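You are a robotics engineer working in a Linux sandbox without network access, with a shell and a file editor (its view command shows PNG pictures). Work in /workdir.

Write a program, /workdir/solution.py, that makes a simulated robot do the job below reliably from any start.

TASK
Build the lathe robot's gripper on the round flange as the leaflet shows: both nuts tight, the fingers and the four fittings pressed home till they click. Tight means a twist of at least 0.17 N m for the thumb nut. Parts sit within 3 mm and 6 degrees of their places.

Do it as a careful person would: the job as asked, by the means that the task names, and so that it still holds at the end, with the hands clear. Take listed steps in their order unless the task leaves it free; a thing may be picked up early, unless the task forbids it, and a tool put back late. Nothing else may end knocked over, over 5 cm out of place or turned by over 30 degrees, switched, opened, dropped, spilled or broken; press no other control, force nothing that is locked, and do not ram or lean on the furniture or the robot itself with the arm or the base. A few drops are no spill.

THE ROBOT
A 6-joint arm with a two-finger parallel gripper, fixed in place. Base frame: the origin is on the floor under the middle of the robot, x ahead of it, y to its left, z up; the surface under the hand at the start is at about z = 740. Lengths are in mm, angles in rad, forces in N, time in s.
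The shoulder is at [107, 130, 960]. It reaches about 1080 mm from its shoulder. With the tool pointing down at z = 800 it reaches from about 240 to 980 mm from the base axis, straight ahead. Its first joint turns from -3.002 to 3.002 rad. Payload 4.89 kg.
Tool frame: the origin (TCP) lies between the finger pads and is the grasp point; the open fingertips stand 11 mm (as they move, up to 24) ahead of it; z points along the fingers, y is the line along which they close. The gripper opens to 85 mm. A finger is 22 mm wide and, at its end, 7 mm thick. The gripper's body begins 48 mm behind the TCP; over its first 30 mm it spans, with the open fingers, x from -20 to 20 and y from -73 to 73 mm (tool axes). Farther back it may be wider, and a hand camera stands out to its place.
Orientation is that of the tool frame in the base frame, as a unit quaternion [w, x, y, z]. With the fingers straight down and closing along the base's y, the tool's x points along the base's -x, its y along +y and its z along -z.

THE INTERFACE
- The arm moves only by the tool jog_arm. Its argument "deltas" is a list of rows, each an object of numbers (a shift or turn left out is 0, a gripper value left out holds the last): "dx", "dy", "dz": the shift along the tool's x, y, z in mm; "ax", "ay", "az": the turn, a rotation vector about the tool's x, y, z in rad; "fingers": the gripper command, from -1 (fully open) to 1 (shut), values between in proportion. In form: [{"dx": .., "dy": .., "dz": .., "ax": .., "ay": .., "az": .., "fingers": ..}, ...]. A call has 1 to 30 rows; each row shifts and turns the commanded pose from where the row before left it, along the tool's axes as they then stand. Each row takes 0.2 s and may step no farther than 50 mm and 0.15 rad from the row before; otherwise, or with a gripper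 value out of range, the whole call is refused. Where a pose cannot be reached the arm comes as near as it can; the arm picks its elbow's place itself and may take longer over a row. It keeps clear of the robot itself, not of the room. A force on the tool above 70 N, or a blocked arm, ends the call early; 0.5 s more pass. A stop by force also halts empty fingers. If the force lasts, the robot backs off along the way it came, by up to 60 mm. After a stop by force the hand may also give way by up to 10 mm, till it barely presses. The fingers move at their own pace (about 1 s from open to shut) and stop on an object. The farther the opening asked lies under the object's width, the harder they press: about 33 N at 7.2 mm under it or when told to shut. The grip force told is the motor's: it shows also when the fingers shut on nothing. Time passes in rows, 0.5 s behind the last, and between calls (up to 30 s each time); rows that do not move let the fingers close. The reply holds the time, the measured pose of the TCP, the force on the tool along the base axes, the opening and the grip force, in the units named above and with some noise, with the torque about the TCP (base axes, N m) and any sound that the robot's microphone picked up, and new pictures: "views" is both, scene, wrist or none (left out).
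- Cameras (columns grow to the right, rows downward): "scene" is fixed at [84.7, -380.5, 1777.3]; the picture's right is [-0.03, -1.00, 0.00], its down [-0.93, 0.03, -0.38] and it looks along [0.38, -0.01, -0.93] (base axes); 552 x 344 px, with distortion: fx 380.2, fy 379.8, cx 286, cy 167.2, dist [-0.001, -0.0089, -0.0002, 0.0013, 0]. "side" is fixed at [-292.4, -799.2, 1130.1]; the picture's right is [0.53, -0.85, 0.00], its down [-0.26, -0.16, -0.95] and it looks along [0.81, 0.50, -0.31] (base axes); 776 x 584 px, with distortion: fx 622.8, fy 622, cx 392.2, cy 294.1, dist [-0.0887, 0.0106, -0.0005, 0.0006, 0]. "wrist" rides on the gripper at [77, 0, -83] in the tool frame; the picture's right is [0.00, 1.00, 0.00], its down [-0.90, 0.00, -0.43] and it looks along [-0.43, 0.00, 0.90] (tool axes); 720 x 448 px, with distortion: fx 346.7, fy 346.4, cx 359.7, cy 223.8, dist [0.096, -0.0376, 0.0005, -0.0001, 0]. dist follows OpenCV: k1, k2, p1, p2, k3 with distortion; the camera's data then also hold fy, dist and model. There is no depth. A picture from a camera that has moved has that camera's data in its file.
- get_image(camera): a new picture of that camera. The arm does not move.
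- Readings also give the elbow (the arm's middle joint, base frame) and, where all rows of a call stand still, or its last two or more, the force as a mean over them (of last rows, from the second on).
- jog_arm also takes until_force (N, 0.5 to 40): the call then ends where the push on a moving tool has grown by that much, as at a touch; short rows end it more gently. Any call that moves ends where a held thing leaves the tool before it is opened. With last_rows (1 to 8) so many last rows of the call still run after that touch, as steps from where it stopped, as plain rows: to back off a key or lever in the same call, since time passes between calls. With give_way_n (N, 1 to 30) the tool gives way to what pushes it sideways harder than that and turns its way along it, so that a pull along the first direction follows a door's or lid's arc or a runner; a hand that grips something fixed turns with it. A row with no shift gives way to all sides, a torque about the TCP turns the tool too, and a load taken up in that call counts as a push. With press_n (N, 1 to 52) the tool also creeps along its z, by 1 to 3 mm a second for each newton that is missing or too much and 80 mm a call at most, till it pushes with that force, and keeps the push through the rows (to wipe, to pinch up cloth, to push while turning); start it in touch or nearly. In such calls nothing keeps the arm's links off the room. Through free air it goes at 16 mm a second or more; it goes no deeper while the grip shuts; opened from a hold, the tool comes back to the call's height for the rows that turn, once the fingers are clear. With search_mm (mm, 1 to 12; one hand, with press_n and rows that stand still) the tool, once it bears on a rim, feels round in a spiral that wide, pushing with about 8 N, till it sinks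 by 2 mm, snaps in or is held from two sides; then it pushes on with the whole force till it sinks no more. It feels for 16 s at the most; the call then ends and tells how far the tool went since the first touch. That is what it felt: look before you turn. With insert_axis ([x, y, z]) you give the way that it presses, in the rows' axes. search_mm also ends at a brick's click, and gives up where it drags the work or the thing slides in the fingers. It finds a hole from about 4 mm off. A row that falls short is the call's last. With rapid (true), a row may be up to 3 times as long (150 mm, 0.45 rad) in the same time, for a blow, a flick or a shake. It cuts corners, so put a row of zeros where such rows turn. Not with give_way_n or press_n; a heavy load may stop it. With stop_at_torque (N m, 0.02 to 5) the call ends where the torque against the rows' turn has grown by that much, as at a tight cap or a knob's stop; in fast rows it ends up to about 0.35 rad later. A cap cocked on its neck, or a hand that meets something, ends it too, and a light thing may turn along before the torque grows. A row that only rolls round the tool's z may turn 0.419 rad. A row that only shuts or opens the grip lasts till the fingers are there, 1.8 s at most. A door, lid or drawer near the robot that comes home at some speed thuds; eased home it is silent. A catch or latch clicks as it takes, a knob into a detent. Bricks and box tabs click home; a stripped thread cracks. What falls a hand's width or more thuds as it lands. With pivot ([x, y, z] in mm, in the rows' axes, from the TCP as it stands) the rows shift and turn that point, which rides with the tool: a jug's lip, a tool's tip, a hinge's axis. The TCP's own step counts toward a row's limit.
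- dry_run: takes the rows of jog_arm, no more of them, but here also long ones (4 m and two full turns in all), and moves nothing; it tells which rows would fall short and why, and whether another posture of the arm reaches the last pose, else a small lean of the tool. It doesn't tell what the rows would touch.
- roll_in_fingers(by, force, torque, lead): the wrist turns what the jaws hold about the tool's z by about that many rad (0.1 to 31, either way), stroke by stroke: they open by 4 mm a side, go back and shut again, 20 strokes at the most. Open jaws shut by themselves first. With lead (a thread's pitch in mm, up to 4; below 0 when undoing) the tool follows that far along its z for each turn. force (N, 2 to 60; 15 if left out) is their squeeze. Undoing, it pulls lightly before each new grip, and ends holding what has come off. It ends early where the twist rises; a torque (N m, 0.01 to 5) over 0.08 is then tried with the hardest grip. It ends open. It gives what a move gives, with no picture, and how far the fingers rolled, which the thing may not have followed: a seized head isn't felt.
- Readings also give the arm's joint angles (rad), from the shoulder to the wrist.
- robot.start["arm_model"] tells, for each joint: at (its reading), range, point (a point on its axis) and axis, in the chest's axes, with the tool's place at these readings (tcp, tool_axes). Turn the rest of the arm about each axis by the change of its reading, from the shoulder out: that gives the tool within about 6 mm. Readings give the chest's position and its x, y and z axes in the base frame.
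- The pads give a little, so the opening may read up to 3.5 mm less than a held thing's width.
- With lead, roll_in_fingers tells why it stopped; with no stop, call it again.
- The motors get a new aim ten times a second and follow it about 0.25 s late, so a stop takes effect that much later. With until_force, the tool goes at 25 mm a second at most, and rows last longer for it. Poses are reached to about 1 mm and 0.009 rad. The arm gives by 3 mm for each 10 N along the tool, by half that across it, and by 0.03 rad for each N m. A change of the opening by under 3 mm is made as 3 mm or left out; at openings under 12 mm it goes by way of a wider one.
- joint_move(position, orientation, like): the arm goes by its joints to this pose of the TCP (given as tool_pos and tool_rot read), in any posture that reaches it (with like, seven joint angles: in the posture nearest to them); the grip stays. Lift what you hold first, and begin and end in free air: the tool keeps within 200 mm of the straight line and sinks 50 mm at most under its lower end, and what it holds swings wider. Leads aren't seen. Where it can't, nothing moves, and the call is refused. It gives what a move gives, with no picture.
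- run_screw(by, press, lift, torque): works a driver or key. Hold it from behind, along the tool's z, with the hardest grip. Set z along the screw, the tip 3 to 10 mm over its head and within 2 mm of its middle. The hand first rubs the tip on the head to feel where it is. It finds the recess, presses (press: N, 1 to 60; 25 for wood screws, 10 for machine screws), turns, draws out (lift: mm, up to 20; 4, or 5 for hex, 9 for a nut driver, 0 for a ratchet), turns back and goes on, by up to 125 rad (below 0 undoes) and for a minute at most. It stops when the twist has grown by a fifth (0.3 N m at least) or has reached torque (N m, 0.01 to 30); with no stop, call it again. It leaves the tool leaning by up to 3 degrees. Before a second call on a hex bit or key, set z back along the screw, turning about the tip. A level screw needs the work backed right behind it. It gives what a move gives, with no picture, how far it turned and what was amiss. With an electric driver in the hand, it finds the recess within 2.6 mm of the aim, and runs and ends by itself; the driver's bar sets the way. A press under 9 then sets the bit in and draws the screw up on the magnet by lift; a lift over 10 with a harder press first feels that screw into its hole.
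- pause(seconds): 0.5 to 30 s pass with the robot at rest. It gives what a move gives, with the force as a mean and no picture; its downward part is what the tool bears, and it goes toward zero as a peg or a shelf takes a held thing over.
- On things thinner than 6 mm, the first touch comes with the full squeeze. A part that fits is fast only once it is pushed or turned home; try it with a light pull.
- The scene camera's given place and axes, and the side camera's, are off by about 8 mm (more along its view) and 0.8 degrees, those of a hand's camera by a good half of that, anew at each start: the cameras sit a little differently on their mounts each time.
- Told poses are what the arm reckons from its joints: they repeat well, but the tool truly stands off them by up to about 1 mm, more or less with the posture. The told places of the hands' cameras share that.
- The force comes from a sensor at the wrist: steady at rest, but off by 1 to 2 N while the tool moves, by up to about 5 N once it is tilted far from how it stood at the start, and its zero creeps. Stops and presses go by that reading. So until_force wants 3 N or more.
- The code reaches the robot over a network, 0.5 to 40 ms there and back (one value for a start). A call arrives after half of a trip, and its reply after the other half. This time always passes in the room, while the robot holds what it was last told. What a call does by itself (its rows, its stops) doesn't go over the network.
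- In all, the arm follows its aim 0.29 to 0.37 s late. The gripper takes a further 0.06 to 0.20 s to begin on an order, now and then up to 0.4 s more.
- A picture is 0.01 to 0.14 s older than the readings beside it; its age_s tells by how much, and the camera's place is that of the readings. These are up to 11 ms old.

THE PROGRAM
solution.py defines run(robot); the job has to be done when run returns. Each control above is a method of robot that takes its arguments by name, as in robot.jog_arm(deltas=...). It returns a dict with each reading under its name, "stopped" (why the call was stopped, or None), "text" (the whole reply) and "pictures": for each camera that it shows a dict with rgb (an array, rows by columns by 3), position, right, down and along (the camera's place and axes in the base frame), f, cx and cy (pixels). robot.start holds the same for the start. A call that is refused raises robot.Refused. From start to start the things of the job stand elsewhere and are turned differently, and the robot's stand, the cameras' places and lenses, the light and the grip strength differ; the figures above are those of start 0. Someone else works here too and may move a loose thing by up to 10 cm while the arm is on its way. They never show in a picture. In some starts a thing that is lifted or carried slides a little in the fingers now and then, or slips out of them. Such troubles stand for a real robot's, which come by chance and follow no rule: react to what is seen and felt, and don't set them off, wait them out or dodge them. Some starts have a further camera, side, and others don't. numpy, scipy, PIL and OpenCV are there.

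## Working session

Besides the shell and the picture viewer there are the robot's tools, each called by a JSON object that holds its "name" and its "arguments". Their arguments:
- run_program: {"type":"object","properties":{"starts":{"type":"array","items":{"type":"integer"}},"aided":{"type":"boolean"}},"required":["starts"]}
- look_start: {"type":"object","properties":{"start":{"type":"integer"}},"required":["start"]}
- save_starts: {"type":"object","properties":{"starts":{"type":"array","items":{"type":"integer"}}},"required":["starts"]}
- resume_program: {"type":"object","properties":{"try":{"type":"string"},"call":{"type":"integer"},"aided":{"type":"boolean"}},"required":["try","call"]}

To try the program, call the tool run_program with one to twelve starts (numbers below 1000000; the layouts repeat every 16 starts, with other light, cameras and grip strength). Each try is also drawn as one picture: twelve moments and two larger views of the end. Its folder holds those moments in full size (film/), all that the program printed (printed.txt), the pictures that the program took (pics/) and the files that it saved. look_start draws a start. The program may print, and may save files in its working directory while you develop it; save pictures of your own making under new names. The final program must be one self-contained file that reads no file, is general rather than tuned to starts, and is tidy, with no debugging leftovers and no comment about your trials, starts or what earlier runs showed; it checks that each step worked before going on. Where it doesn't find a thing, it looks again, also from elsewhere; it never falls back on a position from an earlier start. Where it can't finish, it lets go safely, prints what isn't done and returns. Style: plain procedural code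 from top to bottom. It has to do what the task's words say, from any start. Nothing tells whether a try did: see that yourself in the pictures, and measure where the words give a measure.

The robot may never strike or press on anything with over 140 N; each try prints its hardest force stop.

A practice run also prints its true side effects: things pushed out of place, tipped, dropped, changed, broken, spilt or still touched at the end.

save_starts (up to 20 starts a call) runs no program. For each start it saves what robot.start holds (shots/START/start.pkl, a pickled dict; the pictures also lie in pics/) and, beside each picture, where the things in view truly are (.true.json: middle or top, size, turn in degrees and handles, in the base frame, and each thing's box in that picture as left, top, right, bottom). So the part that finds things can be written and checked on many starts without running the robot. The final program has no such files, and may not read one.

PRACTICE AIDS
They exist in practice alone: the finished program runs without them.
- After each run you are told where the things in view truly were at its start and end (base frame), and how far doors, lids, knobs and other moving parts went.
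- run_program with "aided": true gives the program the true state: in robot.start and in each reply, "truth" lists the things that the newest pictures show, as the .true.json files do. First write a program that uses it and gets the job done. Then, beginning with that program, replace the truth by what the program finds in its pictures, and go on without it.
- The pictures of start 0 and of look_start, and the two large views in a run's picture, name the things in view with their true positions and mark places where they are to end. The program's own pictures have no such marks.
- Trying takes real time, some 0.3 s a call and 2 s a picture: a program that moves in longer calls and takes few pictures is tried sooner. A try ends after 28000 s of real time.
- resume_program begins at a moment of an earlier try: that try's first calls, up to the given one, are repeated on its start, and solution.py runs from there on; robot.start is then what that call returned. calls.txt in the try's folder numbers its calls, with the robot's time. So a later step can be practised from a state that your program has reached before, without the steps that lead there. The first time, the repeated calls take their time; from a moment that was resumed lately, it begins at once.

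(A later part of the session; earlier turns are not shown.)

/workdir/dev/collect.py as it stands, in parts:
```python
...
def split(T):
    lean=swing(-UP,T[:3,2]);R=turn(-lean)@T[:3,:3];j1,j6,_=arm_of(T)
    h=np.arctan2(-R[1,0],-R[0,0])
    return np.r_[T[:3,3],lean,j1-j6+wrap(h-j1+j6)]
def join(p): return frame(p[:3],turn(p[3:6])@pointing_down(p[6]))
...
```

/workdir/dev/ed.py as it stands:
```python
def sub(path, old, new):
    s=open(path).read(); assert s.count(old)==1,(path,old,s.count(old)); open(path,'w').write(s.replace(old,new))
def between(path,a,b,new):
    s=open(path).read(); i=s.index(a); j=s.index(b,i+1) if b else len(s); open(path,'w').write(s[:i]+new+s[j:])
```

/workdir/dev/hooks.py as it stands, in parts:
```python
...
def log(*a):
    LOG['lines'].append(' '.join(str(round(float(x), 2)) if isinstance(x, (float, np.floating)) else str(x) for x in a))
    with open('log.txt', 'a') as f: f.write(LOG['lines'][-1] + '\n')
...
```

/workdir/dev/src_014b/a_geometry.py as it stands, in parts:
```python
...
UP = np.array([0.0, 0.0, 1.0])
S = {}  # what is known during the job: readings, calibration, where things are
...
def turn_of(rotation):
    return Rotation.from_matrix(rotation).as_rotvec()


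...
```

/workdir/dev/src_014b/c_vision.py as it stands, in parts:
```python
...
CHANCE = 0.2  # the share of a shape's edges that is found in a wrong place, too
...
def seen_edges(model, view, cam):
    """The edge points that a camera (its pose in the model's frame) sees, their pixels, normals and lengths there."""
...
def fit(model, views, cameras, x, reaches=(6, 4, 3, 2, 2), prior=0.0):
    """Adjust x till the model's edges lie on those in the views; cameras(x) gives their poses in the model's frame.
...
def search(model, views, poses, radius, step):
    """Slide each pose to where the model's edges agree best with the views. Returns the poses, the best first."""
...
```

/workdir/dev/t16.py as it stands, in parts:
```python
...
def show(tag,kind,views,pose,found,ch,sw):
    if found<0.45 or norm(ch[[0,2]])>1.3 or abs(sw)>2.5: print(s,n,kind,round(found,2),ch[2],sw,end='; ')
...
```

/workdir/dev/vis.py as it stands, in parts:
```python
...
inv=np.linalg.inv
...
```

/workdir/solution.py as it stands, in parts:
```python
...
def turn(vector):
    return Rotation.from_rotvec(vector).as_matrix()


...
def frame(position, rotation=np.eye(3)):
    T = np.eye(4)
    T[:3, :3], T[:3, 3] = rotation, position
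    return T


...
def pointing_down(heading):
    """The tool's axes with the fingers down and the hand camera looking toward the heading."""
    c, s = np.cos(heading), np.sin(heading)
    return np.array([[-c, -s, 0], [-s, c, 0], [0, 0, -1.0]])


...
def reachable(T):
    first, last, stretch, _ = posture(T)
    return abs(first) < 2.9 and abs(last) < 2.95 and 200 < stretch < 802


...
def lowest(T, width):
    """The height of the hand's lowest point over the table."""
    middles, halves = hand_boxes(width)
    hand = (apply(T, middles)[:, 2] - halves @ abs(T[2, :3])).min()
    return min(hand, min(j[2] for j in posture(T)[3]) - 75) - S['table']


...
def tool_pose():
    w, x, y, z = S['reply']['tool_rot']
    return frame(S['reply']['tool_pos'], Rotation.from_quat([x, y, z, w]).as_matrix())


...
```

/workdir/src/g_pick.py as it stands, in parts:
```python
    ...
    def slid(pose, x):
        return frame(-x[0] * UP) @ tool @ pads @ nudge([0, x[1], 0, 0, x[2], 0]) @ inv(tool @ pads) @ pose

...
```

View /workdir/dev/o.png

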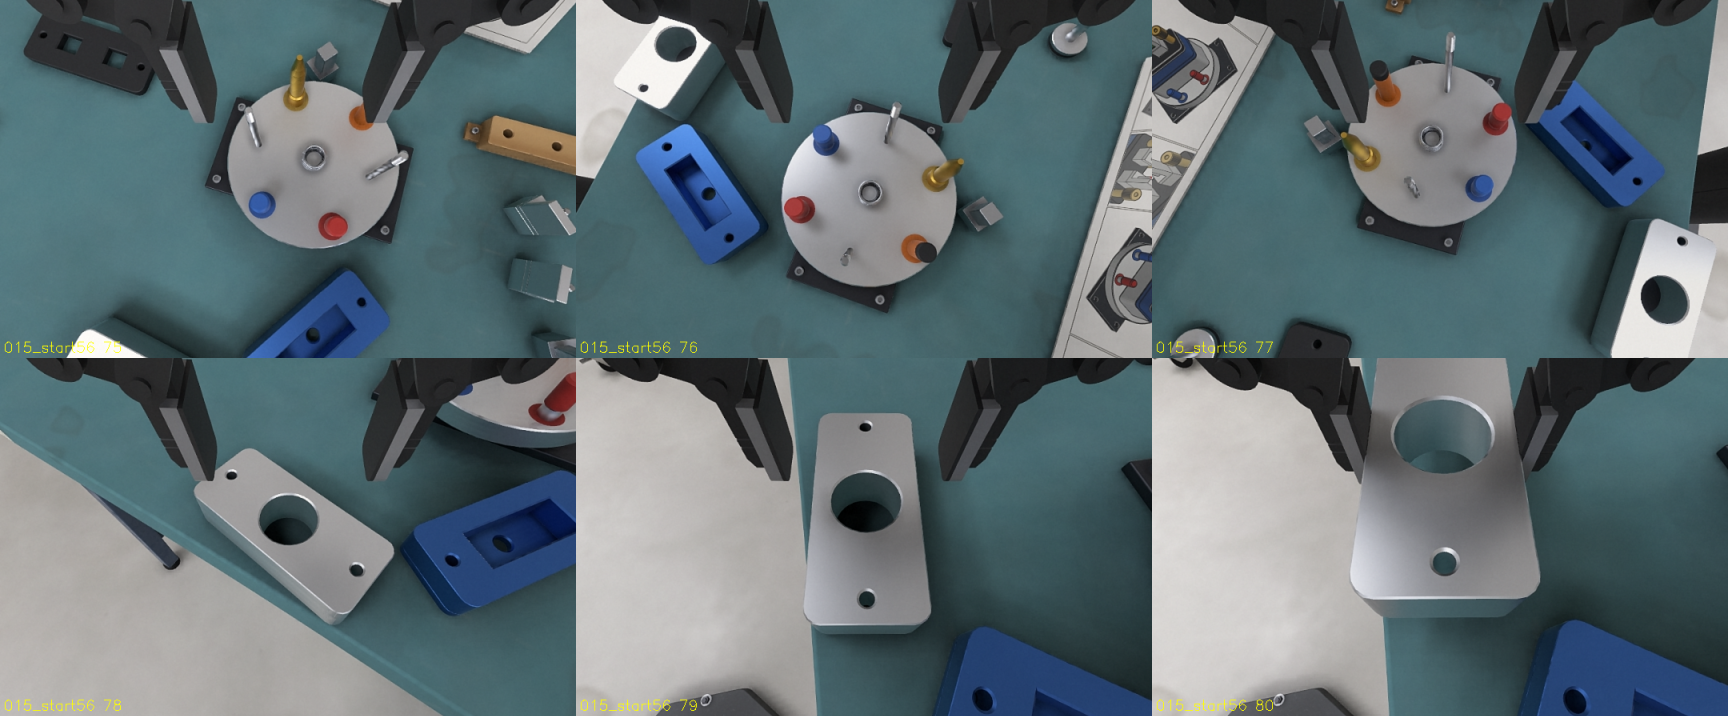

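```bash
cd /workdir && cat > dev/t24.py <<'E'
import re,glob,sys,numpy as np
rows=[]
for d in sorted(sum([glob.glob(f'/workdir/runs/{b}_start*') for b in sys.argv[1:]],[])):
    L=open(d+'/log.txt').read().split('\n')
    for i,l in enumerate(L):
        m=re.match(r'SLIPPED (.*?) \[(.*?)\] \[(.*?)\]',l)
        if m:
            p,s=(np.array(list(map(float,m[k].split()))) for k in (2,3));end=None
            for l2 in L[i+1:]:
                m2=re.match(r'\s+# first '+m[1]+r' \d+ \[(.*?)\]',l2)
                if m2: end=np.array(list(map(float,m2[1].split())));break
                if l2.startswith(('STEP','SLIPPED')): break
            dist=-1
            if end is not None:
                u=(p-s)[:2];t=np.clip((end-s)[:2]@u/(u@u+1e-6),0,1);dist=np.linalg.norm((end-s)[:2]-t*u)
            rows.append((p[2]+36,f"{d[-2:]}:{m[1][:6]}{'*' if L[i-1].startswith('DROP') else ''} h{p[2]+36:.0f} r{np.linalg.norm(p[:2]):.0f} d{dist:.0f}"))
print('; '.join(r[1] for r in sorted(rows)))
E
python dev/t24.py 014 015; grep -B12 -A3 "PUT BACK spring" runs/015_start57/log.txt | tr -s ' ' | cut -c1-130 | head -24
```

```text
54:wedge h29 r260 d8; 53:jaw h29 r406 d71; 36:jaw h31 r504 d0; 53:piston h31 r403 d4; 54:pad h41 r211 d6; 53:jaw h42 r213 d29; 54:red va* h50 r122 d1; 56:red va* h50 r142 d0; 53:jaw* h50 r182 d2; 57:orange* h55 r319 d0; 62:orange* h55 r319 d1; 52:red va* h61 r61 d-1; 49:jaw gu h64 r141 d4; 62:brass * h65 r232 d0; 54:blue v* h70 r112 d1; 58:spring* h76 r132 d39; 58:blue v* h80 r97 d68; 56:orange h80 r320 d40; 62:housin* h90 r103 d23; 57:spring h114 r0 d-1; 56:orange* h114 r125 d76; 59:orange h116 r160 d48; 58:finger* h119 r75 d110; 58:nut* h120 r85 d43; 54:nut h120 r68 d94; 48:spring* h129 r77 d-1; 51:jaw* h129 r20 d27; 49:spring* h130 r103 d5; 49:jaw gu* h131 r59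 d80; 39:wedge h135 r390 d83; 39:orange h136 r310 d0; 45:nut h137 r52 d85; 54:finger* h139 r23 d72; 58:finger* h139 r23 d-1; 61:wedge* h139 r2 d-1; 56:housin h139 r14 d-1; 54:nut h139 r39 d0; 43:cover h139 r247 d2; 56:housin* h140 r25 d142; 61:housin* h140 r86 d26; 49:wedge* h140 r16 d-1; 51:jaw gu* h141 r119 d11; 45:nut h155 r8 d0; 58:nut* h159 r50 d4; 54:pad* h180 r34 d37; 54:pad* h180 r23 d-1; 44:finger h184 r305 d278; 43:finger h184 r231 d95; 43:finger h184 r234 d473; 44:finger h184 r68 d92; 43:pad h193 r233 d1
photo 47
 # last spring 47 [-115.56 -12.56 -36. ] 134.7 found 0.54 ['spring/1.0/0:0.55 spring/0.0/-44:0.31 finger/1.0/134:0.14', 'spring/1.
 291.9 [ 525.3 -291. 780.3] [-0.5, -0.1, 0.2] 30.4 
 293.1 [ 525.2 -290.5 766.7] [-0.5, -0.3, 0.2] 30.4 
 294.3 [ 525.2 -290.5 766.7] [-0.4, -0.2, 0.1] 21.2 
 295.2 [ 525. -291.5 796.3] [-0.3, -0.5, -1.5] 21.2 
photo 48
 # hand spring 48 [-115.84 -12.53 -5.97] 134.7 found 0.6 [-0. -0. -0.4] -4.0
 299.9 [ 452.8 -383.5 906.1] [-0.5, -0.2, -0.4] 21.2 
 303.5 [ 452.8 -383.2 832.8] [-0.6, -0.4, 0.2] 21.2 
photo 49
 # hand spring 49 [ 0.32 0.26 30.31] 30.1 found 0.6 [-0. -0. 0.1] 0.4
PUT BACK spring
 304.8 [ 452.8 -383.2 842.3] [-0.3, 0.3, -0.4] 21.2 
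 308.7 [ 526.4 -290.2 902.9] [-0.6, -0.4, -0.8] 21.2 
 313.9 [ 526.7 -290.4 790.6] [-0.2, -0.2, -0.4] 21.2 
--
 # last spring 52 [-116.3 -12.92 -36. ] 134.3 found 0.54 ['spring/1.0/0:0.55 spring/0.0/148:0.30 jaw/1.0/-26:0.17', 'spring/1.0/0:
 338.4 [ 524.6 -290.3 780.3] [0.1, -0.1, -0.2] 29.9 
 339.3 [ 525.6 -290.3 780.3] [0.2, -0.2, 0.1] 29.9 
 340.5 [ 525.7 -290.3 766.5] [-0.6, 0.2, -0.1] 29.9 
 341.8 [ 525.8 -290.3 766.5] [-0.2, 0.2, -0.2] 21.2 
 342.6 [ 525.6 -290. 796.6] [0.0, 0.1, -0.9] 21.2 
photo 53
```

```bash
cd /workdir && cat dev/t16.py | head -30; grep -h "# hand spring" runs/015_start*/log.txt | tr -s ' ' | cut -d' ' -f4- | sed 's/\[[^]]*\] [-0-9.]* found//' | paste -sd';' | cut -c1-2000
```

```text
from lib import *
np.set_printoptions(legacy='1.25')
def show(tag,kind,views,pose,found,ch,sw):
    if found<0.45 or norm(ch[[0,2]])>1.3 or abs(sw)>2.5: print(s,n,kind,round(found,2),ch[2],sw,end='; ')
import lib;lib.show=show
for run in sorted(os.path.basename(d) for d in glob.glob(f'../runs/{sys.argv[1]}_start*')):
    s=run[9:];V=load(run)
    for n in V:
        if V[n][2].get('held'): follow_held(restore(V,n))
spring 44  0.65 [ 0. 0. -0.3] -1.7;spring 45  0.58 [-0. -0. 0.8] -0.6;spring 49  0.6 [0. 0. 0.5] -0.5;spring 50  0.65 [-0. 0. 0.4] -1.0;spring 44  0.62 [-0. -0.1 0.5] 0.1;spring 45  0.61 [-0. -0.1 0.5] 0.2;spring 44  0.59 [-0. -0. -0.2] 1.1;spring 45  0.6 [-0. 0.1 -0.7] -0.2;spring 104  0.57 [-0. -0. -2.] 0.8;spring 105  0.49 [ 0. 0.3 -0.4] 0.6;spring 67  0.6 [ 0. 0.1 -0. ] 0.4;spring 68  0.66 [ 0. 0.1 -0.5] -1.3;spring 48  0.6 [-0. -0. -0.4] -4.0;spring 49  0.6 [-0. -0. 0.1] 0.4;spring 50  0.57 [ 0. -0.1 -0. ] -0.1;spring 53  0.6 [ 0. -0. -0.1] -4.1;spring 54  0.63 [-0. 0. 0.2] 0.5;spring 55  0.58 [ 0. -0.1 -0.1] -0.3;spring 58  0.58 [ 0. 0. -0.3]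 -3.8;spring 59  0.59 [-0. 0.1 0.1] 0.4;spring 60  0.57 [-0. 0. 0.] -0.1;spring 63  0.55 [ 0. -0. -0.4] -0.0;spring 62  0.58 [-0. -0. -0.1] 0.4;spring 70  0.59 [0. 0.2 0.1] 0.1;spring 71  0.61 [-0. 0.5 0.2] -0.0;spring 75  0.7 [-0.3 -0.1 -0.6] 1.0;spring 76  0.55 [-0.1 0.1 0.1] -1.1;spring 79  0.66 [ 0. -0.1 -0.5] 0.3;spring 80  0.63 [ 0. -0. -0.5] 0.0;spring 44  0.58 [0. 0. 0.2] 0.2;spring 45  0.66 [-0. 0.1 -0.4] -1.9;spring 52  0.56 [-0. 0.1 -0.3] -28.0;spring 53  0.46 [-0.4 -0.2 0.8] -0.0;spring 54  0.5 [-0.2 -0.1 0.4] -0.2;spring 57  0.44 [-0. 0.3 0.1] 0.6;spring 58  0.52 [ 0. -0.3 -0.6] 1.0
```

```bash
cd /workdir/dev && export OMP_NUM_THREADS=1 OPENBLAS_NUM_THREADS=1 && cat t14.py && python t14.py 015_start57:48,49,53,54,57,58
```

```text
from lib import *
ims=[]
for a in sys.argv[1:]:
    run,ns=a.split(':');V=load(run)
    for n in map(int,ns.split(',')):
        v=restore(V,n);h=S['held'];S['off centre']=S.get('off centre',[])
        m=SHAPES[h['kind']]
        a=overlay(m,[v],v['tool']@h['pose'],280,30,f'{run} {n} before')
        t=time.time();follow_held(v);print(time.time()-t)
        ims+=a+overlay(m,[v],v['tool']@h['pose'],280,30,'after')
grid(ims,6,'o.png')
0.18395352363586426
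0.17033767700195312
0.16745710372924805
0.14443612098693848Traceback (most recent call last):
  File "/workdir/dev/t14.py", line 7, in <module>
    m=SHAPES[h['kind']]
             ~^^^^^^^^
TypeError: 'NoneType' object is not subscriptable
```

View /workdir/dev/o.png

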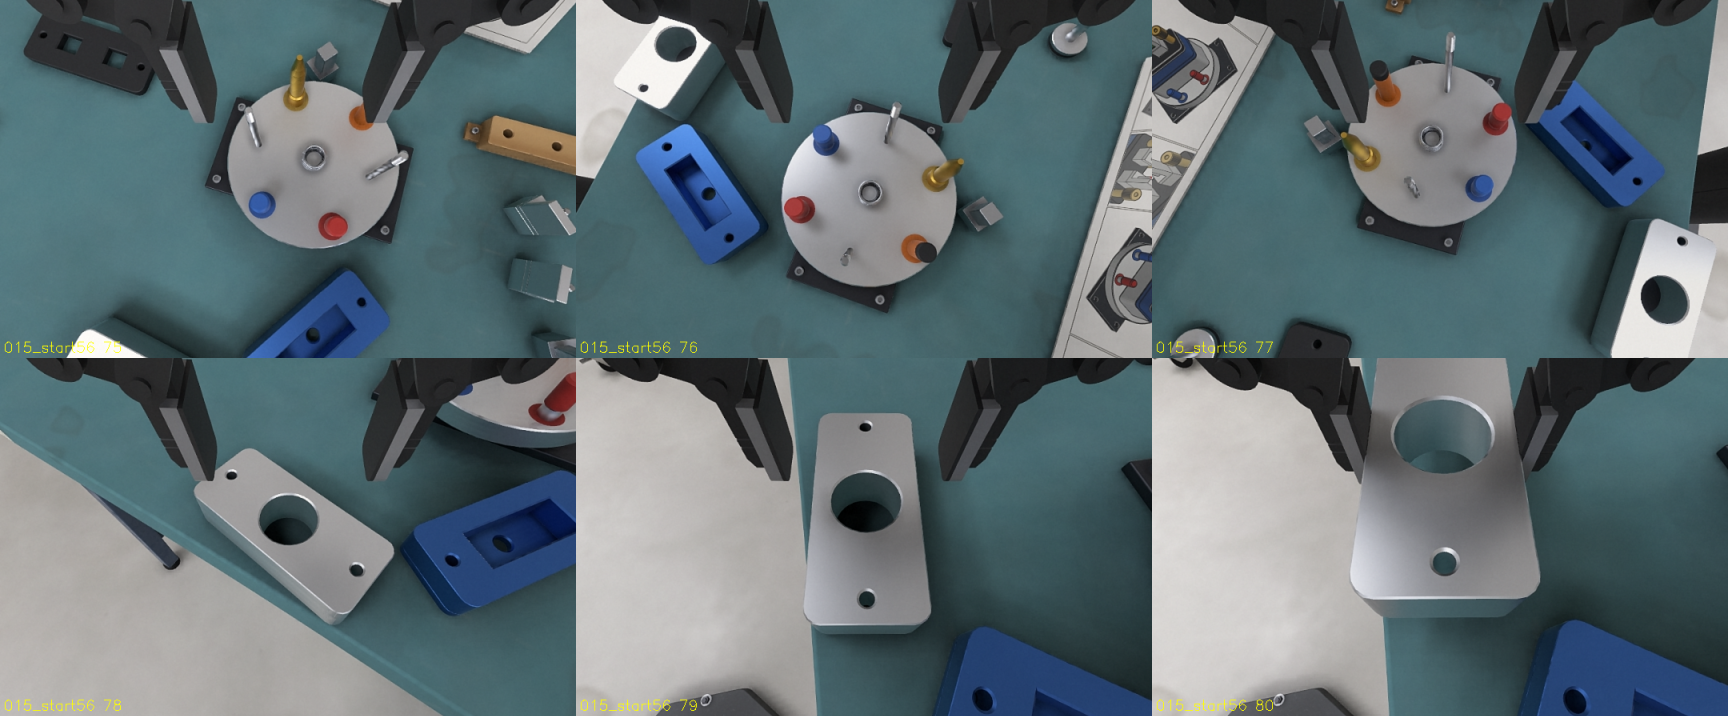

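```bash
cd /workdir/dev && export OMP_NUM_THREADS=1 OPENBLAS_NUM_THREADS=1 && python - <<'E'
import glob,re
import numpy as np
n=0
for d in sorted(glob.glob('/workdir/runs/015_start*')):
    out=[]
    for l in open(d+'/log.txt'):
        m=re.match(r'\s+# hand (.*?) (\d+) \[.*?\] \S+ found (\S+) \[(.*?)\] (\S+)',l)
        if m:
            n+=1;c=np.array(list(map(float,m[4].split())))
            if float(m[3])<0.42 or np.hypot(c[0],c[2])>2 or abs(float(m[5]))>2.5: out.append(f'{m[1][:6]} {m[2]} f{m[3]} z{c[2]} x{c[0]} s{m[5]}')
    print(d[-2:],'; '.join(out))
print(n)
E
python t14.py 015_start57:48,53 015_start62:52 >/dev/null
```

```text
48 
49 jaw gu 76 f0.47 z-3.1 x0.0 s-0.3
51 piston 59 f0.64 z-0.8 x-0.0 s-3.3; jaw gu 70 f0.42 z-2.4 x-0.1 s-1.7; jaw gu 71 f0.4 z-2.6 x0.0 s-1.2
52 
53 piston 58 f0.25 z9.9 x-0.0 s23.9
54 piston 122 f0.58 z-2.0 x-0.0 s-3.3; nut 181 f0.62 z1.0 x-1.8 s-0.7; finger 208 f0.39 z-1.0 x-1.0 s-1.5; finger 209 f0.55 z1.5 x-2.7 s0.2; pad 227 f0.37 z1.4 x1.1 s-1.7; pad 228 f0.38 z1.7 x-1.9 s-13.0; pad 238 f0.55 z-2.5 x-0.0 s-1.7
56 
57 spring 48 f0.6 z-0.4 x-0.0 s-4.0; spring 53 f0.6 z-0.1 x0.0 s-4.1; spring 58 f0.58 z-0.3 x0.0 s-3.8
58 
59 
61 piston 62 f0.58 z-1.5 x-0.0 s-2.9; piston 63 f0.63 z4.0 x-0.2 s0.5
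62 brass  34 f0.53 z-2.3 x0.0 s-0.8; brass  35 f0.52 z-2.3 x0.0 s-0.7; spring 52 f0.56 z-0.3 x-0.0 s-28.0; piston 70 f0.51 z-2.5 x0.0 s-3.8; jaw 76 f0.56 z-3.4 x-0.0 s0.6
271
```

View /workdir/dev/o.png

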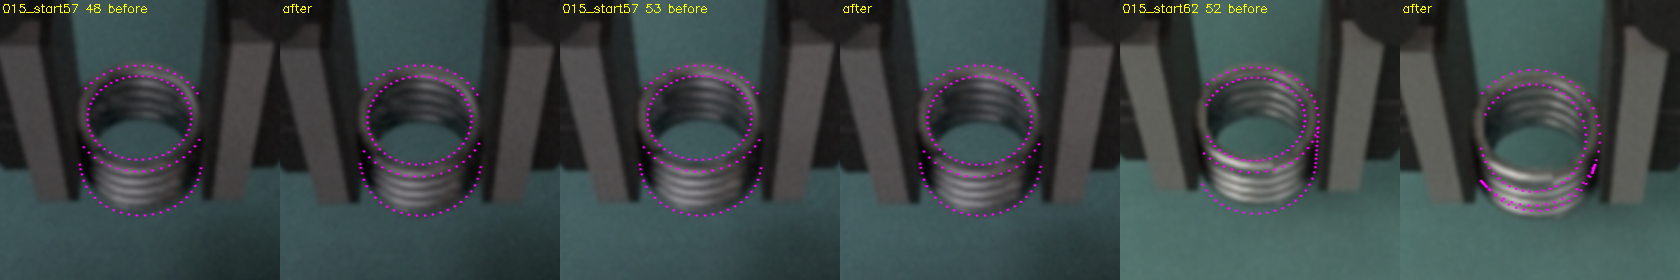

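```bash
cd /workdir && export OMP_NUM_THREADS=1 OPENBLAS_NUM_THREADS=1 && python - <<'E'
exec(open('dev/ed.py').read())
between('src/g_pick.py','''    before = tool @ held['pose']
    guesses''','''    if found > 0.5:
        S['off centre']''','''    def refit(start, stiffness):
        x, found = fit(model, [view], lambda x: [inv(slid(start, x)) @ view['cam']], np.zeros(3), (4, 3, 2, 2), [3, 3, stiffness])
        pose = inv(tool) @ slid(start, x)
        change = inv(pads) @ pose @ inv(held['pose']) @ pads
        drop = (tool[:3, :3] @ change[:3, 3]) @ -UP
        size = max(drop / 2.5, -drop / 4.5, norm(turn_of(change[:3, :3])) / 0.07)
        length = seen_edges(model, view, inv(tool @ pose) @ view['cam'])[3].sum()
        return (found - CHANCE) * length * np.interp(size, [0.5, 1.8], [1.55, 1]), found, size, pose

    before, drops, results = tool @ held['pose'], np.arange(-6, held['grip']['reach'], 2), []
    for arcs, stiffness, least in (([0], 1e6, 0), (range(-24, 25, 3), 3, 0.42)):
        starts = [before] + search(model, [view], [slid(before, (drop, 0, arc)) for drop in drops for arc in arcs], 0, 1)[:4]
        results += [r for r in (refit(start, stiffness) for start in starts) if r[1] >= least]
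        _, found, size, pose = max(results, key=lambda r: r[0])
        if found > 0.45:
            break
    change = inv(pads) @ pose @ inv(held['pose']) @ pads  #DEV
    show('hand', held['kind'], [view], tool @ pose, found, change[:3, 3].round(1), round(np.degrees(turn_of(change[:3, :3])[1]), 1))  #DEV
''')
E
cd dev; sed -i 's/found<0.45 or norm(ch\[\[0,2\]\])>1.3 or abs(sw)>2.5/found<0.4 or norm(ch[[0,2]])>2.5 or abs(sw)>2.5/' t16.py; (python t16.py 015; echo) > /tmp/a.txt & (python t16.py 014; echo) > /tmp/b.txt; wait; cat /tmp/a.txt /tmp/b.txt; cd ..; grep -B14 "^TROUBLE" runs/015_start53/log.txt | tr -s ' ' | cut -c1-170; grep -h "# first jaw" runs/015_start51/log.txt | tail -1 | cut -c1-100;  grep -h "# first housing" runs/015_start62/log.txt | cut -c1-100
```

```text
49 76 jaw guide 0.47 -3.0 -0.0; 51 70 jaw guide 0.35 -4.3 0.0; 51 71 jaw guide 0.34 -4.1 0.0; 53 58 piston 0.13 14.3 0.0; 54 78 brass nozzle 0.52 -4.2 0.0; 54 79 brass nozzle 0.52 -4.1 -0.0; 54 209 finger 0.54 1.6 0.0; 54 227 pad 0.33 1.2 -0.0; 54 228 pad 0.25 2.6 0.0; 54 238 pad 0.48 -2.7 -0.0; 58 93 piston 0.58 -2.6 -0.0; 61 63 piston 0.61 3.9 0.0; 61 66 piston 0.53 -3.3 0.0; 62 70 piston 0.49 -4.4 0.0; 62 71 piston 0.56 -2.7 0.0; 62 76 jaw 0.52 -3.5 0.0; 
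36 56 piston 0.61 -3.3 0.0; 36 57 piston 0.54 -3.4 -0.0; 36 86 cover 0.44 0.8 14.9; 36 87 cover 0.44 3.2 15.9; 36 90 cover 0.18 -6.9 0.0; 36 91 cover 0.48 -1.0 9.9; 36 110 finger 0.55 14.6 -0.0; 36 119 pad 0.56 3.2 -0.0; 45 50 piston 0.45 -4.3 20.9; 45 51 piston 0.47 -2.0 20.3; 45 59 jaw guide 0.49 -3.4 -0.0; 45 70 jaw 0.6 3.3 -0.0; 
 742.5 [ 125.4 -547. 848.3] [0.1, 0.2, -1.7] 24.8 
 745.7 [ 141.1 -557.3 848.3] [0.6, -0.5, -0.6] 24.8 
photo 116
GONE jaw
 756.9 [ 76.7 -532. 848.7] [-0.1, -0.1, -1.0] 24.8 
 757.7 [ 76.7 -532. 840. ] [-0.4, 0.2, -0.7] 24.8 
photo 117
 761.6 [ 76.6 -532.1 848.8] [-0.2, -0.4, -0.7] 24.8 
 764.8 [ 91.3 -542.8 848.5] [0.3, -0.2, -0.3] 24.8 
photo 118
 # first jaw 118 [ 430.48 -135.54 -28.54] 76.2 found 0.49 ['jaw/0.2/-58:0.49 jaw/0.0/119:0.43 jaw/-0.3/116:0.30', 'jaw/1.0/-135:-0.04 finger/1.0/-134:-0.05 jaw/-0.3/43:-0
SHIFT jaw 24.0 [ 420. -150. -36.] 1.0 [35.81 40.01]
 772.0 [ 91.3 -542.7 848.5] [0.3, -0.4, -0.3] 32.8 
 774.9 [ 66.3 -516.1 848.8] [-1.1, -0.8, -1.3] 32.8 out of reach, approached as far as the arm can: row 11 (row 11: the arm would meet the robot's body; short by 4.0 mm a
TROUBLE row 1 steps farther than a row can; nothing moved
  # first jaw 177 [ 92.69  68.47 -21.72] 111.7 found 0.37 ['jaw/-0.1/-23:0.37 jaw/0.0/157:0.36 jaw/-
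  # first housing 62 [  -4.61 -148.53  -36.  ] 146.5 found 0.78 ['housin/1.0/11:0.78 cover/1.0/11:0.
  # first housing 67 [ -25.41 -158.71   -8.  ] 144.1 found 0.53 ['housin/0.0/-170:0.61 housin/1.0/9:
  # first housing 73 [ -25.28 -158.86   -8.  ] 144.0 found 0.53 ['housin/0.0/9:0.56 housin/1.0/8:0.3
  # first housing 79 [ -25.35 -158.8    -8.  ] 144.0 found 0.5 ['housin/0.0/9:0.56 cover/1.0/8:0.26 
```

```bash
cd /workdir && grep -B1 "^TROUBLE" runs/015_start53/log.txt | head -1 | cut -c1-600; ls runs/015_start53 | head -20; tail -4 runs/015_start53/calls.txt | cut -c1-400; grep -c "out of reach" runs/01[345]_start*/log.txt | grep -v ":0"
```

```text
    774.9 [  66.3 -516.1  848.8] [-1.1, -0.8, -1.3] 32.8  out of reach, approached as far as the arm can: row 11 (row 11: the arm would meet the robot's body; short by 4.0 mm and 0.087 rad)
calls.txt
film
film.png
log.txt
pics
printed.txt
sheet0.jpg
sheet1.jpg
solution.py
views.pkl
490 764.8 s get_image
491 772.0 s jog_arm
492 774.9 s jog_arm
493 776.7 s jog_arm
runs/015_start53/log.txt:1
```

View /workdir/runs/015_start53/film.png

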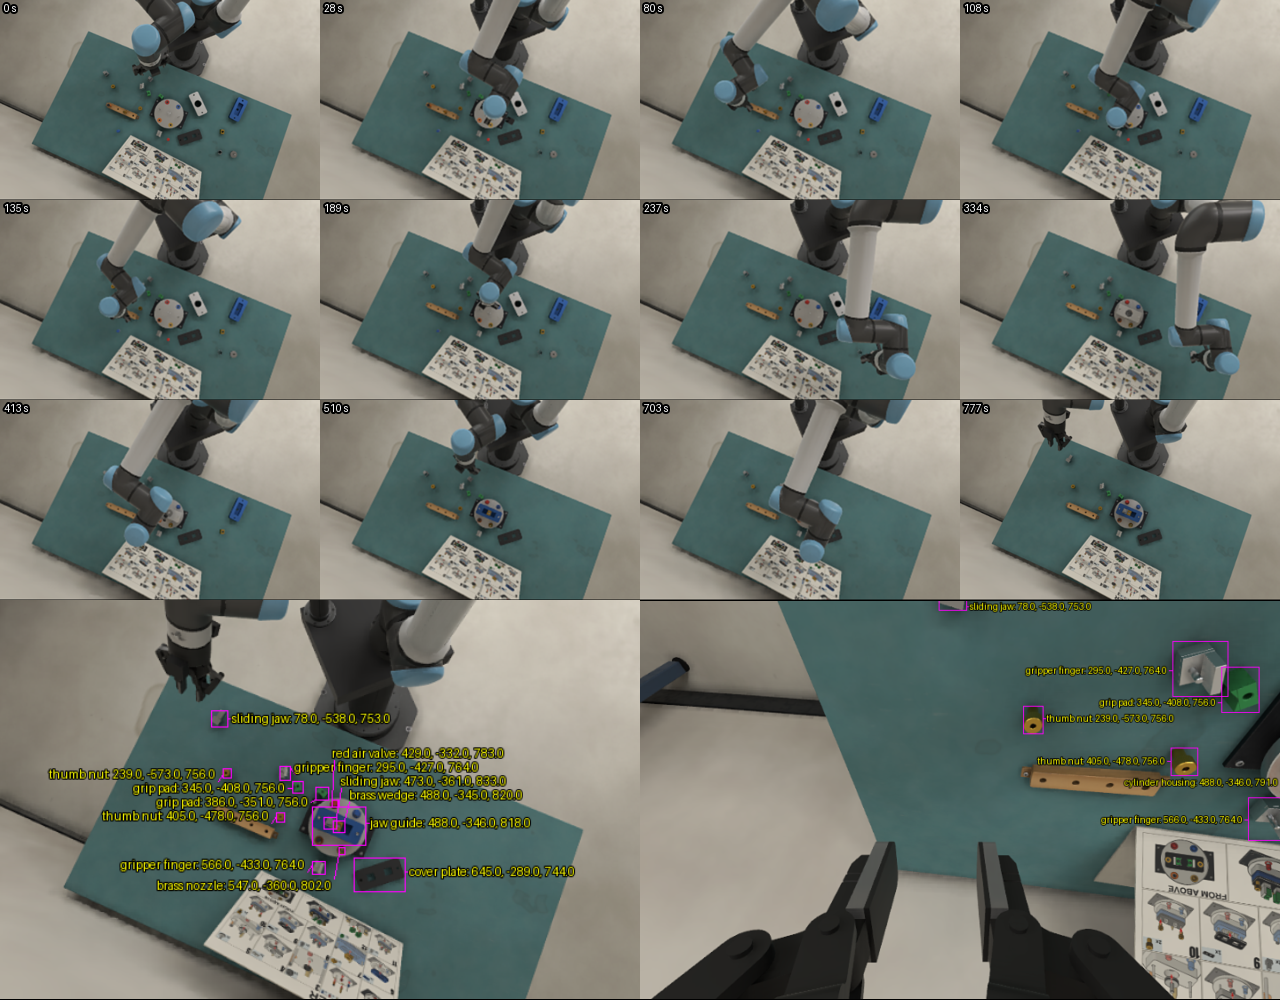

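```bash
cd /workdir && python - <<'E'
import glob
t=''.join(open(f).read() for f in sorted(glob.glob('/workdir/src/[a-e]_*.py')))
t+='''
def log(*a): pass
def run(robot):
    import pickle
    chest = np.array(robot.start['chest position'], float)
    S.update({'robot': robot, 'reply': robot.start, 'table': 740.0, 'shoulder': chest + robot.start['arm_model']['point'][0]})
    S['aim'] = tool_pose()
    rng = np.random.default_rng(int(abs(S['aim'][:3, 3].sum() * 10)) % 1000); out = []
    while len(out) < 450:
        a = rng.uniform(-2.1, 0.4); r = rng.uniform(330, 800)
        if rng.random() < 0.6: a = rng.uniform(-2.0, -1.1)
        tilt = rng.uniform(0, 1.05); d = rng.uniform(0, 6.3)
        T = frame(S['shoulder'] * [1, 1, 0] + [r * np.cos(a), r * np.sin(a), rng.uniform(760, 950)], turn([tilt * np.cos(d), tilt * np.sin(d), 0]) @ pointing_down(rng.uniform(0, 6.3)))
        if not reachable(T) or lowest(T, 20) < 0: continue
        poses = between(S['aim'], T); poses = poses[::-1][::len(poses) // 25 + 1][::-1]
        rows = []; A = S['aim']
        for P in poses:
            step = inv(A) @ P; A = P
            rows.append(dict(zip(('dx', 'dy', 'dz', 'ax', 'ay', 'az'), map(float, np.r_[step[:3, 3], turn_of(step[:3, :3])]))))
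        try: text = robot.dry_run(deltas=rows)['text']
        except robot.Refused as e: text = 'REFUSED ' + str(e)
        out.append((T, len(rows), text))
    pickle.dump((S['shoulder'], out), open('dry.pkl', 'wb'))
'''
open('solution.py','w').write(t)
E
```

```text
(no output)
```

{"name": "run_program", "arguments": {"starts": [53,2]}}

```text
start 53: the program ran to its end; ended at 4 s after 450 calls; force stops 0; side effects: none; picture: runs/016_start53/film.png
truly, at the start (base frame, mm): coil spring middle [776.0, -172.0, 747.0], turned -41.0 degrees; cylinder housing middle [497.0, -182.0, 755.0], turned -178.0 degrees; piston middle [813.0, -109.0, 758.0], turned 99.0 degrees; jaw guide middle [606.0, 10.0, 752.0], turned -49.0 degrees; brass wedge middle [683.0, -117.0, 748.0], turned 63.0 degrees; cover plate middle [645.0, -289.0, 744.0], turned 86.0 degrees; sliding jaw middle [273.0, -370.0, 761.0], turned -150.0 degrees; grip pad middle [386.0, -351.0, 756.0], turned 118.0 degrees; sliding jaw middle [151.0, -587.0, 761.0], turned -70.0 degrees; grip pad middle [345.0, -408.0, 756.0], turned 80.0 degrees; gripper finger middle [566.0, -433.0, 764.0], turned 47.0 degrees; thumb nut middle [405.0, -478.0, 756.0], turned 56.0 degrees; gripper finger middle [295.0, -427.0, 764.0], turned 65.0 degrees; thumb nut middle [239.0, -573.0, 756.0], turned -82.0 degrees; red air valve middle [612.0, -400.0, 760.0], turned 95.0 degrees; brass nozzle middle [394.0, -560.0, 784.0], turned -135.0 degrees
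truly, at the end (base frame, mm): coil spring middle [776.0, -172.0, 747.0], turned -41.0 degrees; cylinder housing middle [497.0, -182.0, 755.0], turned -178.0 degrees; piston middle [813.0, -109.0, 758.0], turned 99.0 degrees; jaw guide middle [606.0, 10.0, 752.0], turned -49.0 degrees; brass wedge middle [683.0, -117.0, 748.0], turned 63.0 degrees; cover plate middle [645.0, -289.0, 744.0], turned 86.0 degrees; sliding jaw middle [273.0, -370.0, 761.0], turned -150.0 degrees; grip pad middle [386.0, -351.0, 756.0], turned 118.0 degrees; sliding jaw middle [151.0, -587.0, 761.0], turned -70.0 degrees; grip pad middle [345.0, -408.0, 756.0], turned 80.0 degrees; gripper finger middle [566.0, -433.0, 764.0], turned 47.0 degrees; thumb nut middle [405.0, -478.0, 756.0], turned 56.0 degrees; gripper finger middle [295.0, -427.0, 764.0], turned 65.0 degrees; thumb nut middle [239.0, -573.0, 756.0], turned -82.0 degrees; red air valve middle [612.0, -400.0, 760.0], turned 95.0 degrees; brass nozzle middle [394.0, -560.0, 784.0], turned -135.0 degrees

start 2: the program ran to its end; ended at 3 s after 450 calls; force stops 0; side effects: none; picture: runs/016_start2/film.png
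truly, at the start (base frame, mm): coil spring middle [960.0, -294.0, 747.0], turned -51.0 degrees; cylinder housing middle [596.0, -162.0, 755.0], turned 61.0 degrees; piston middle [821.0, -172.0, 758.0], turned 171.0 degrees; jaw guide middle [446.0, -312.0, 752.0], turned -153.0 degrees; brass wedge middle [779.0, -342.0, 748.0], turned 22.0 degrees; cover plate middle [681.0, -294.0, 744.0], turned -129.0 degrees; sliding jaw middle [334.0, -620.0, 761.0], turned 138.0 degrees; grip pad middle [610.0, -752.0, 756.0], turned 5.0 degrees; sliding jaw middle [476.0, -533.0, 761.0], turned -176.0 degrees; grip pad middle [243.0, -572.0, 756.0], turned 78.0 degrees; gripper finger middle [648.0, -505.0, 764.0], turned -7.0 degrees; thumb nut middle [543.0, -529.0, 756.0], turned 168.0 degrees; gripper finger middle [414.0, -433.0, 764.0], turned 131.0 degrees; thumb nut middle [263.0, -699.0, 756.0], turned 30.0 degrees; red air valve middle [542.0, -262.0, 760.0], turned 92.0 degrees; brass nozzle middle [465.0, -631.0, 784.0], turned -135.0 degrees
truly, at the end (base frame, mm): coil spring middle [960.0, -294.0, 747.0], turned -51.0 degrees; cylinder housing middle [596.0, -162.0, 755.0], turned 61.0 degrees; piston middle [821.0, -172.0, 758.0], turned 171.0 degrees; jaw guide middle [446.0, -312.0, 752.0], turned -153.0 degrees; brass wedge middle [779.0, -342.0, 748.0], turned 22.0 degrees; cover plate middle [681.0, -294.0, 744.0], turned -129.0 degrees; sliding jaw middle [334.0, -620.0, 761.0], turned 138.0 degrees; grip pad middle [610.0, -752.0, 756.0], turned 5.0 degrees; sliding jaw middle [476.0, -533.0, 761.0], turned -176.0 degrees; grip pad middle [243.0, -572.0, 756.0], turned 78.0 degrees; gripper finger middle [648.0, -505.0, 764.0], turned -7.0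 degrees; thumb nut middle [543.0, -529.0, 756.0], turned 168.0 degrees; gripper finger middle [414.0, -433.0, 764.0], turned 131.0 degrees; thumb nut middle [263.0, -699.0, 756.0], turned 30.0 degrees; red air valve middle [542.0, -262.0, 760.0], turned 92.0 degrees; brass nozzle middle [465.0, -631.0, 784.0], turned -135.0 degrees
```

```bash
cd /workdir && wc -l src/*.py && ls runs | tail -30 && cat dev/build.py
```

```text
  167 src/a_geometry.py
  109 src/b_parts.py
  211 src/c_vision.py
  230 src/d_scene.py
  221 src/e_arm.py
  117 src/f_find.py
  351 src/g_pick.py
  236 src/h_build.py
 1642 total
013_start18
013_start19
013_start20
013_start21
013_start22
013_start23
013_start26
013_start31
014_start36
014_start39
014_start40
014_start41
014_start43
014_start44
014_start45
014_start46
015_start48
015_start49
015_start51
015_start52
015_start53
015_start54
015_start56
015_start57
015_start58
015_start59
015_start61
015_start62
016_start2
016_start53
import glob,sys
t=''.join(open(f).read() for f in sorted(glob.glob('/workdir/src/[a-z]_*.py')))
if 'final' in sys.argv:
    t=''.join(l for l in t.splitlines(True) if not l.rstrip().endswith('#DEV'))
else:
    t+=open('/workdir/dev/hooks.py').read()
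    if 'drops' in sys.argv: t+=open('/workdir/dev/drops.py').read()
compile(t,'solution.py','exec')
open('/workdir/solution.py','w').write(t)
print(len(t.splitlines()),'lines')
```

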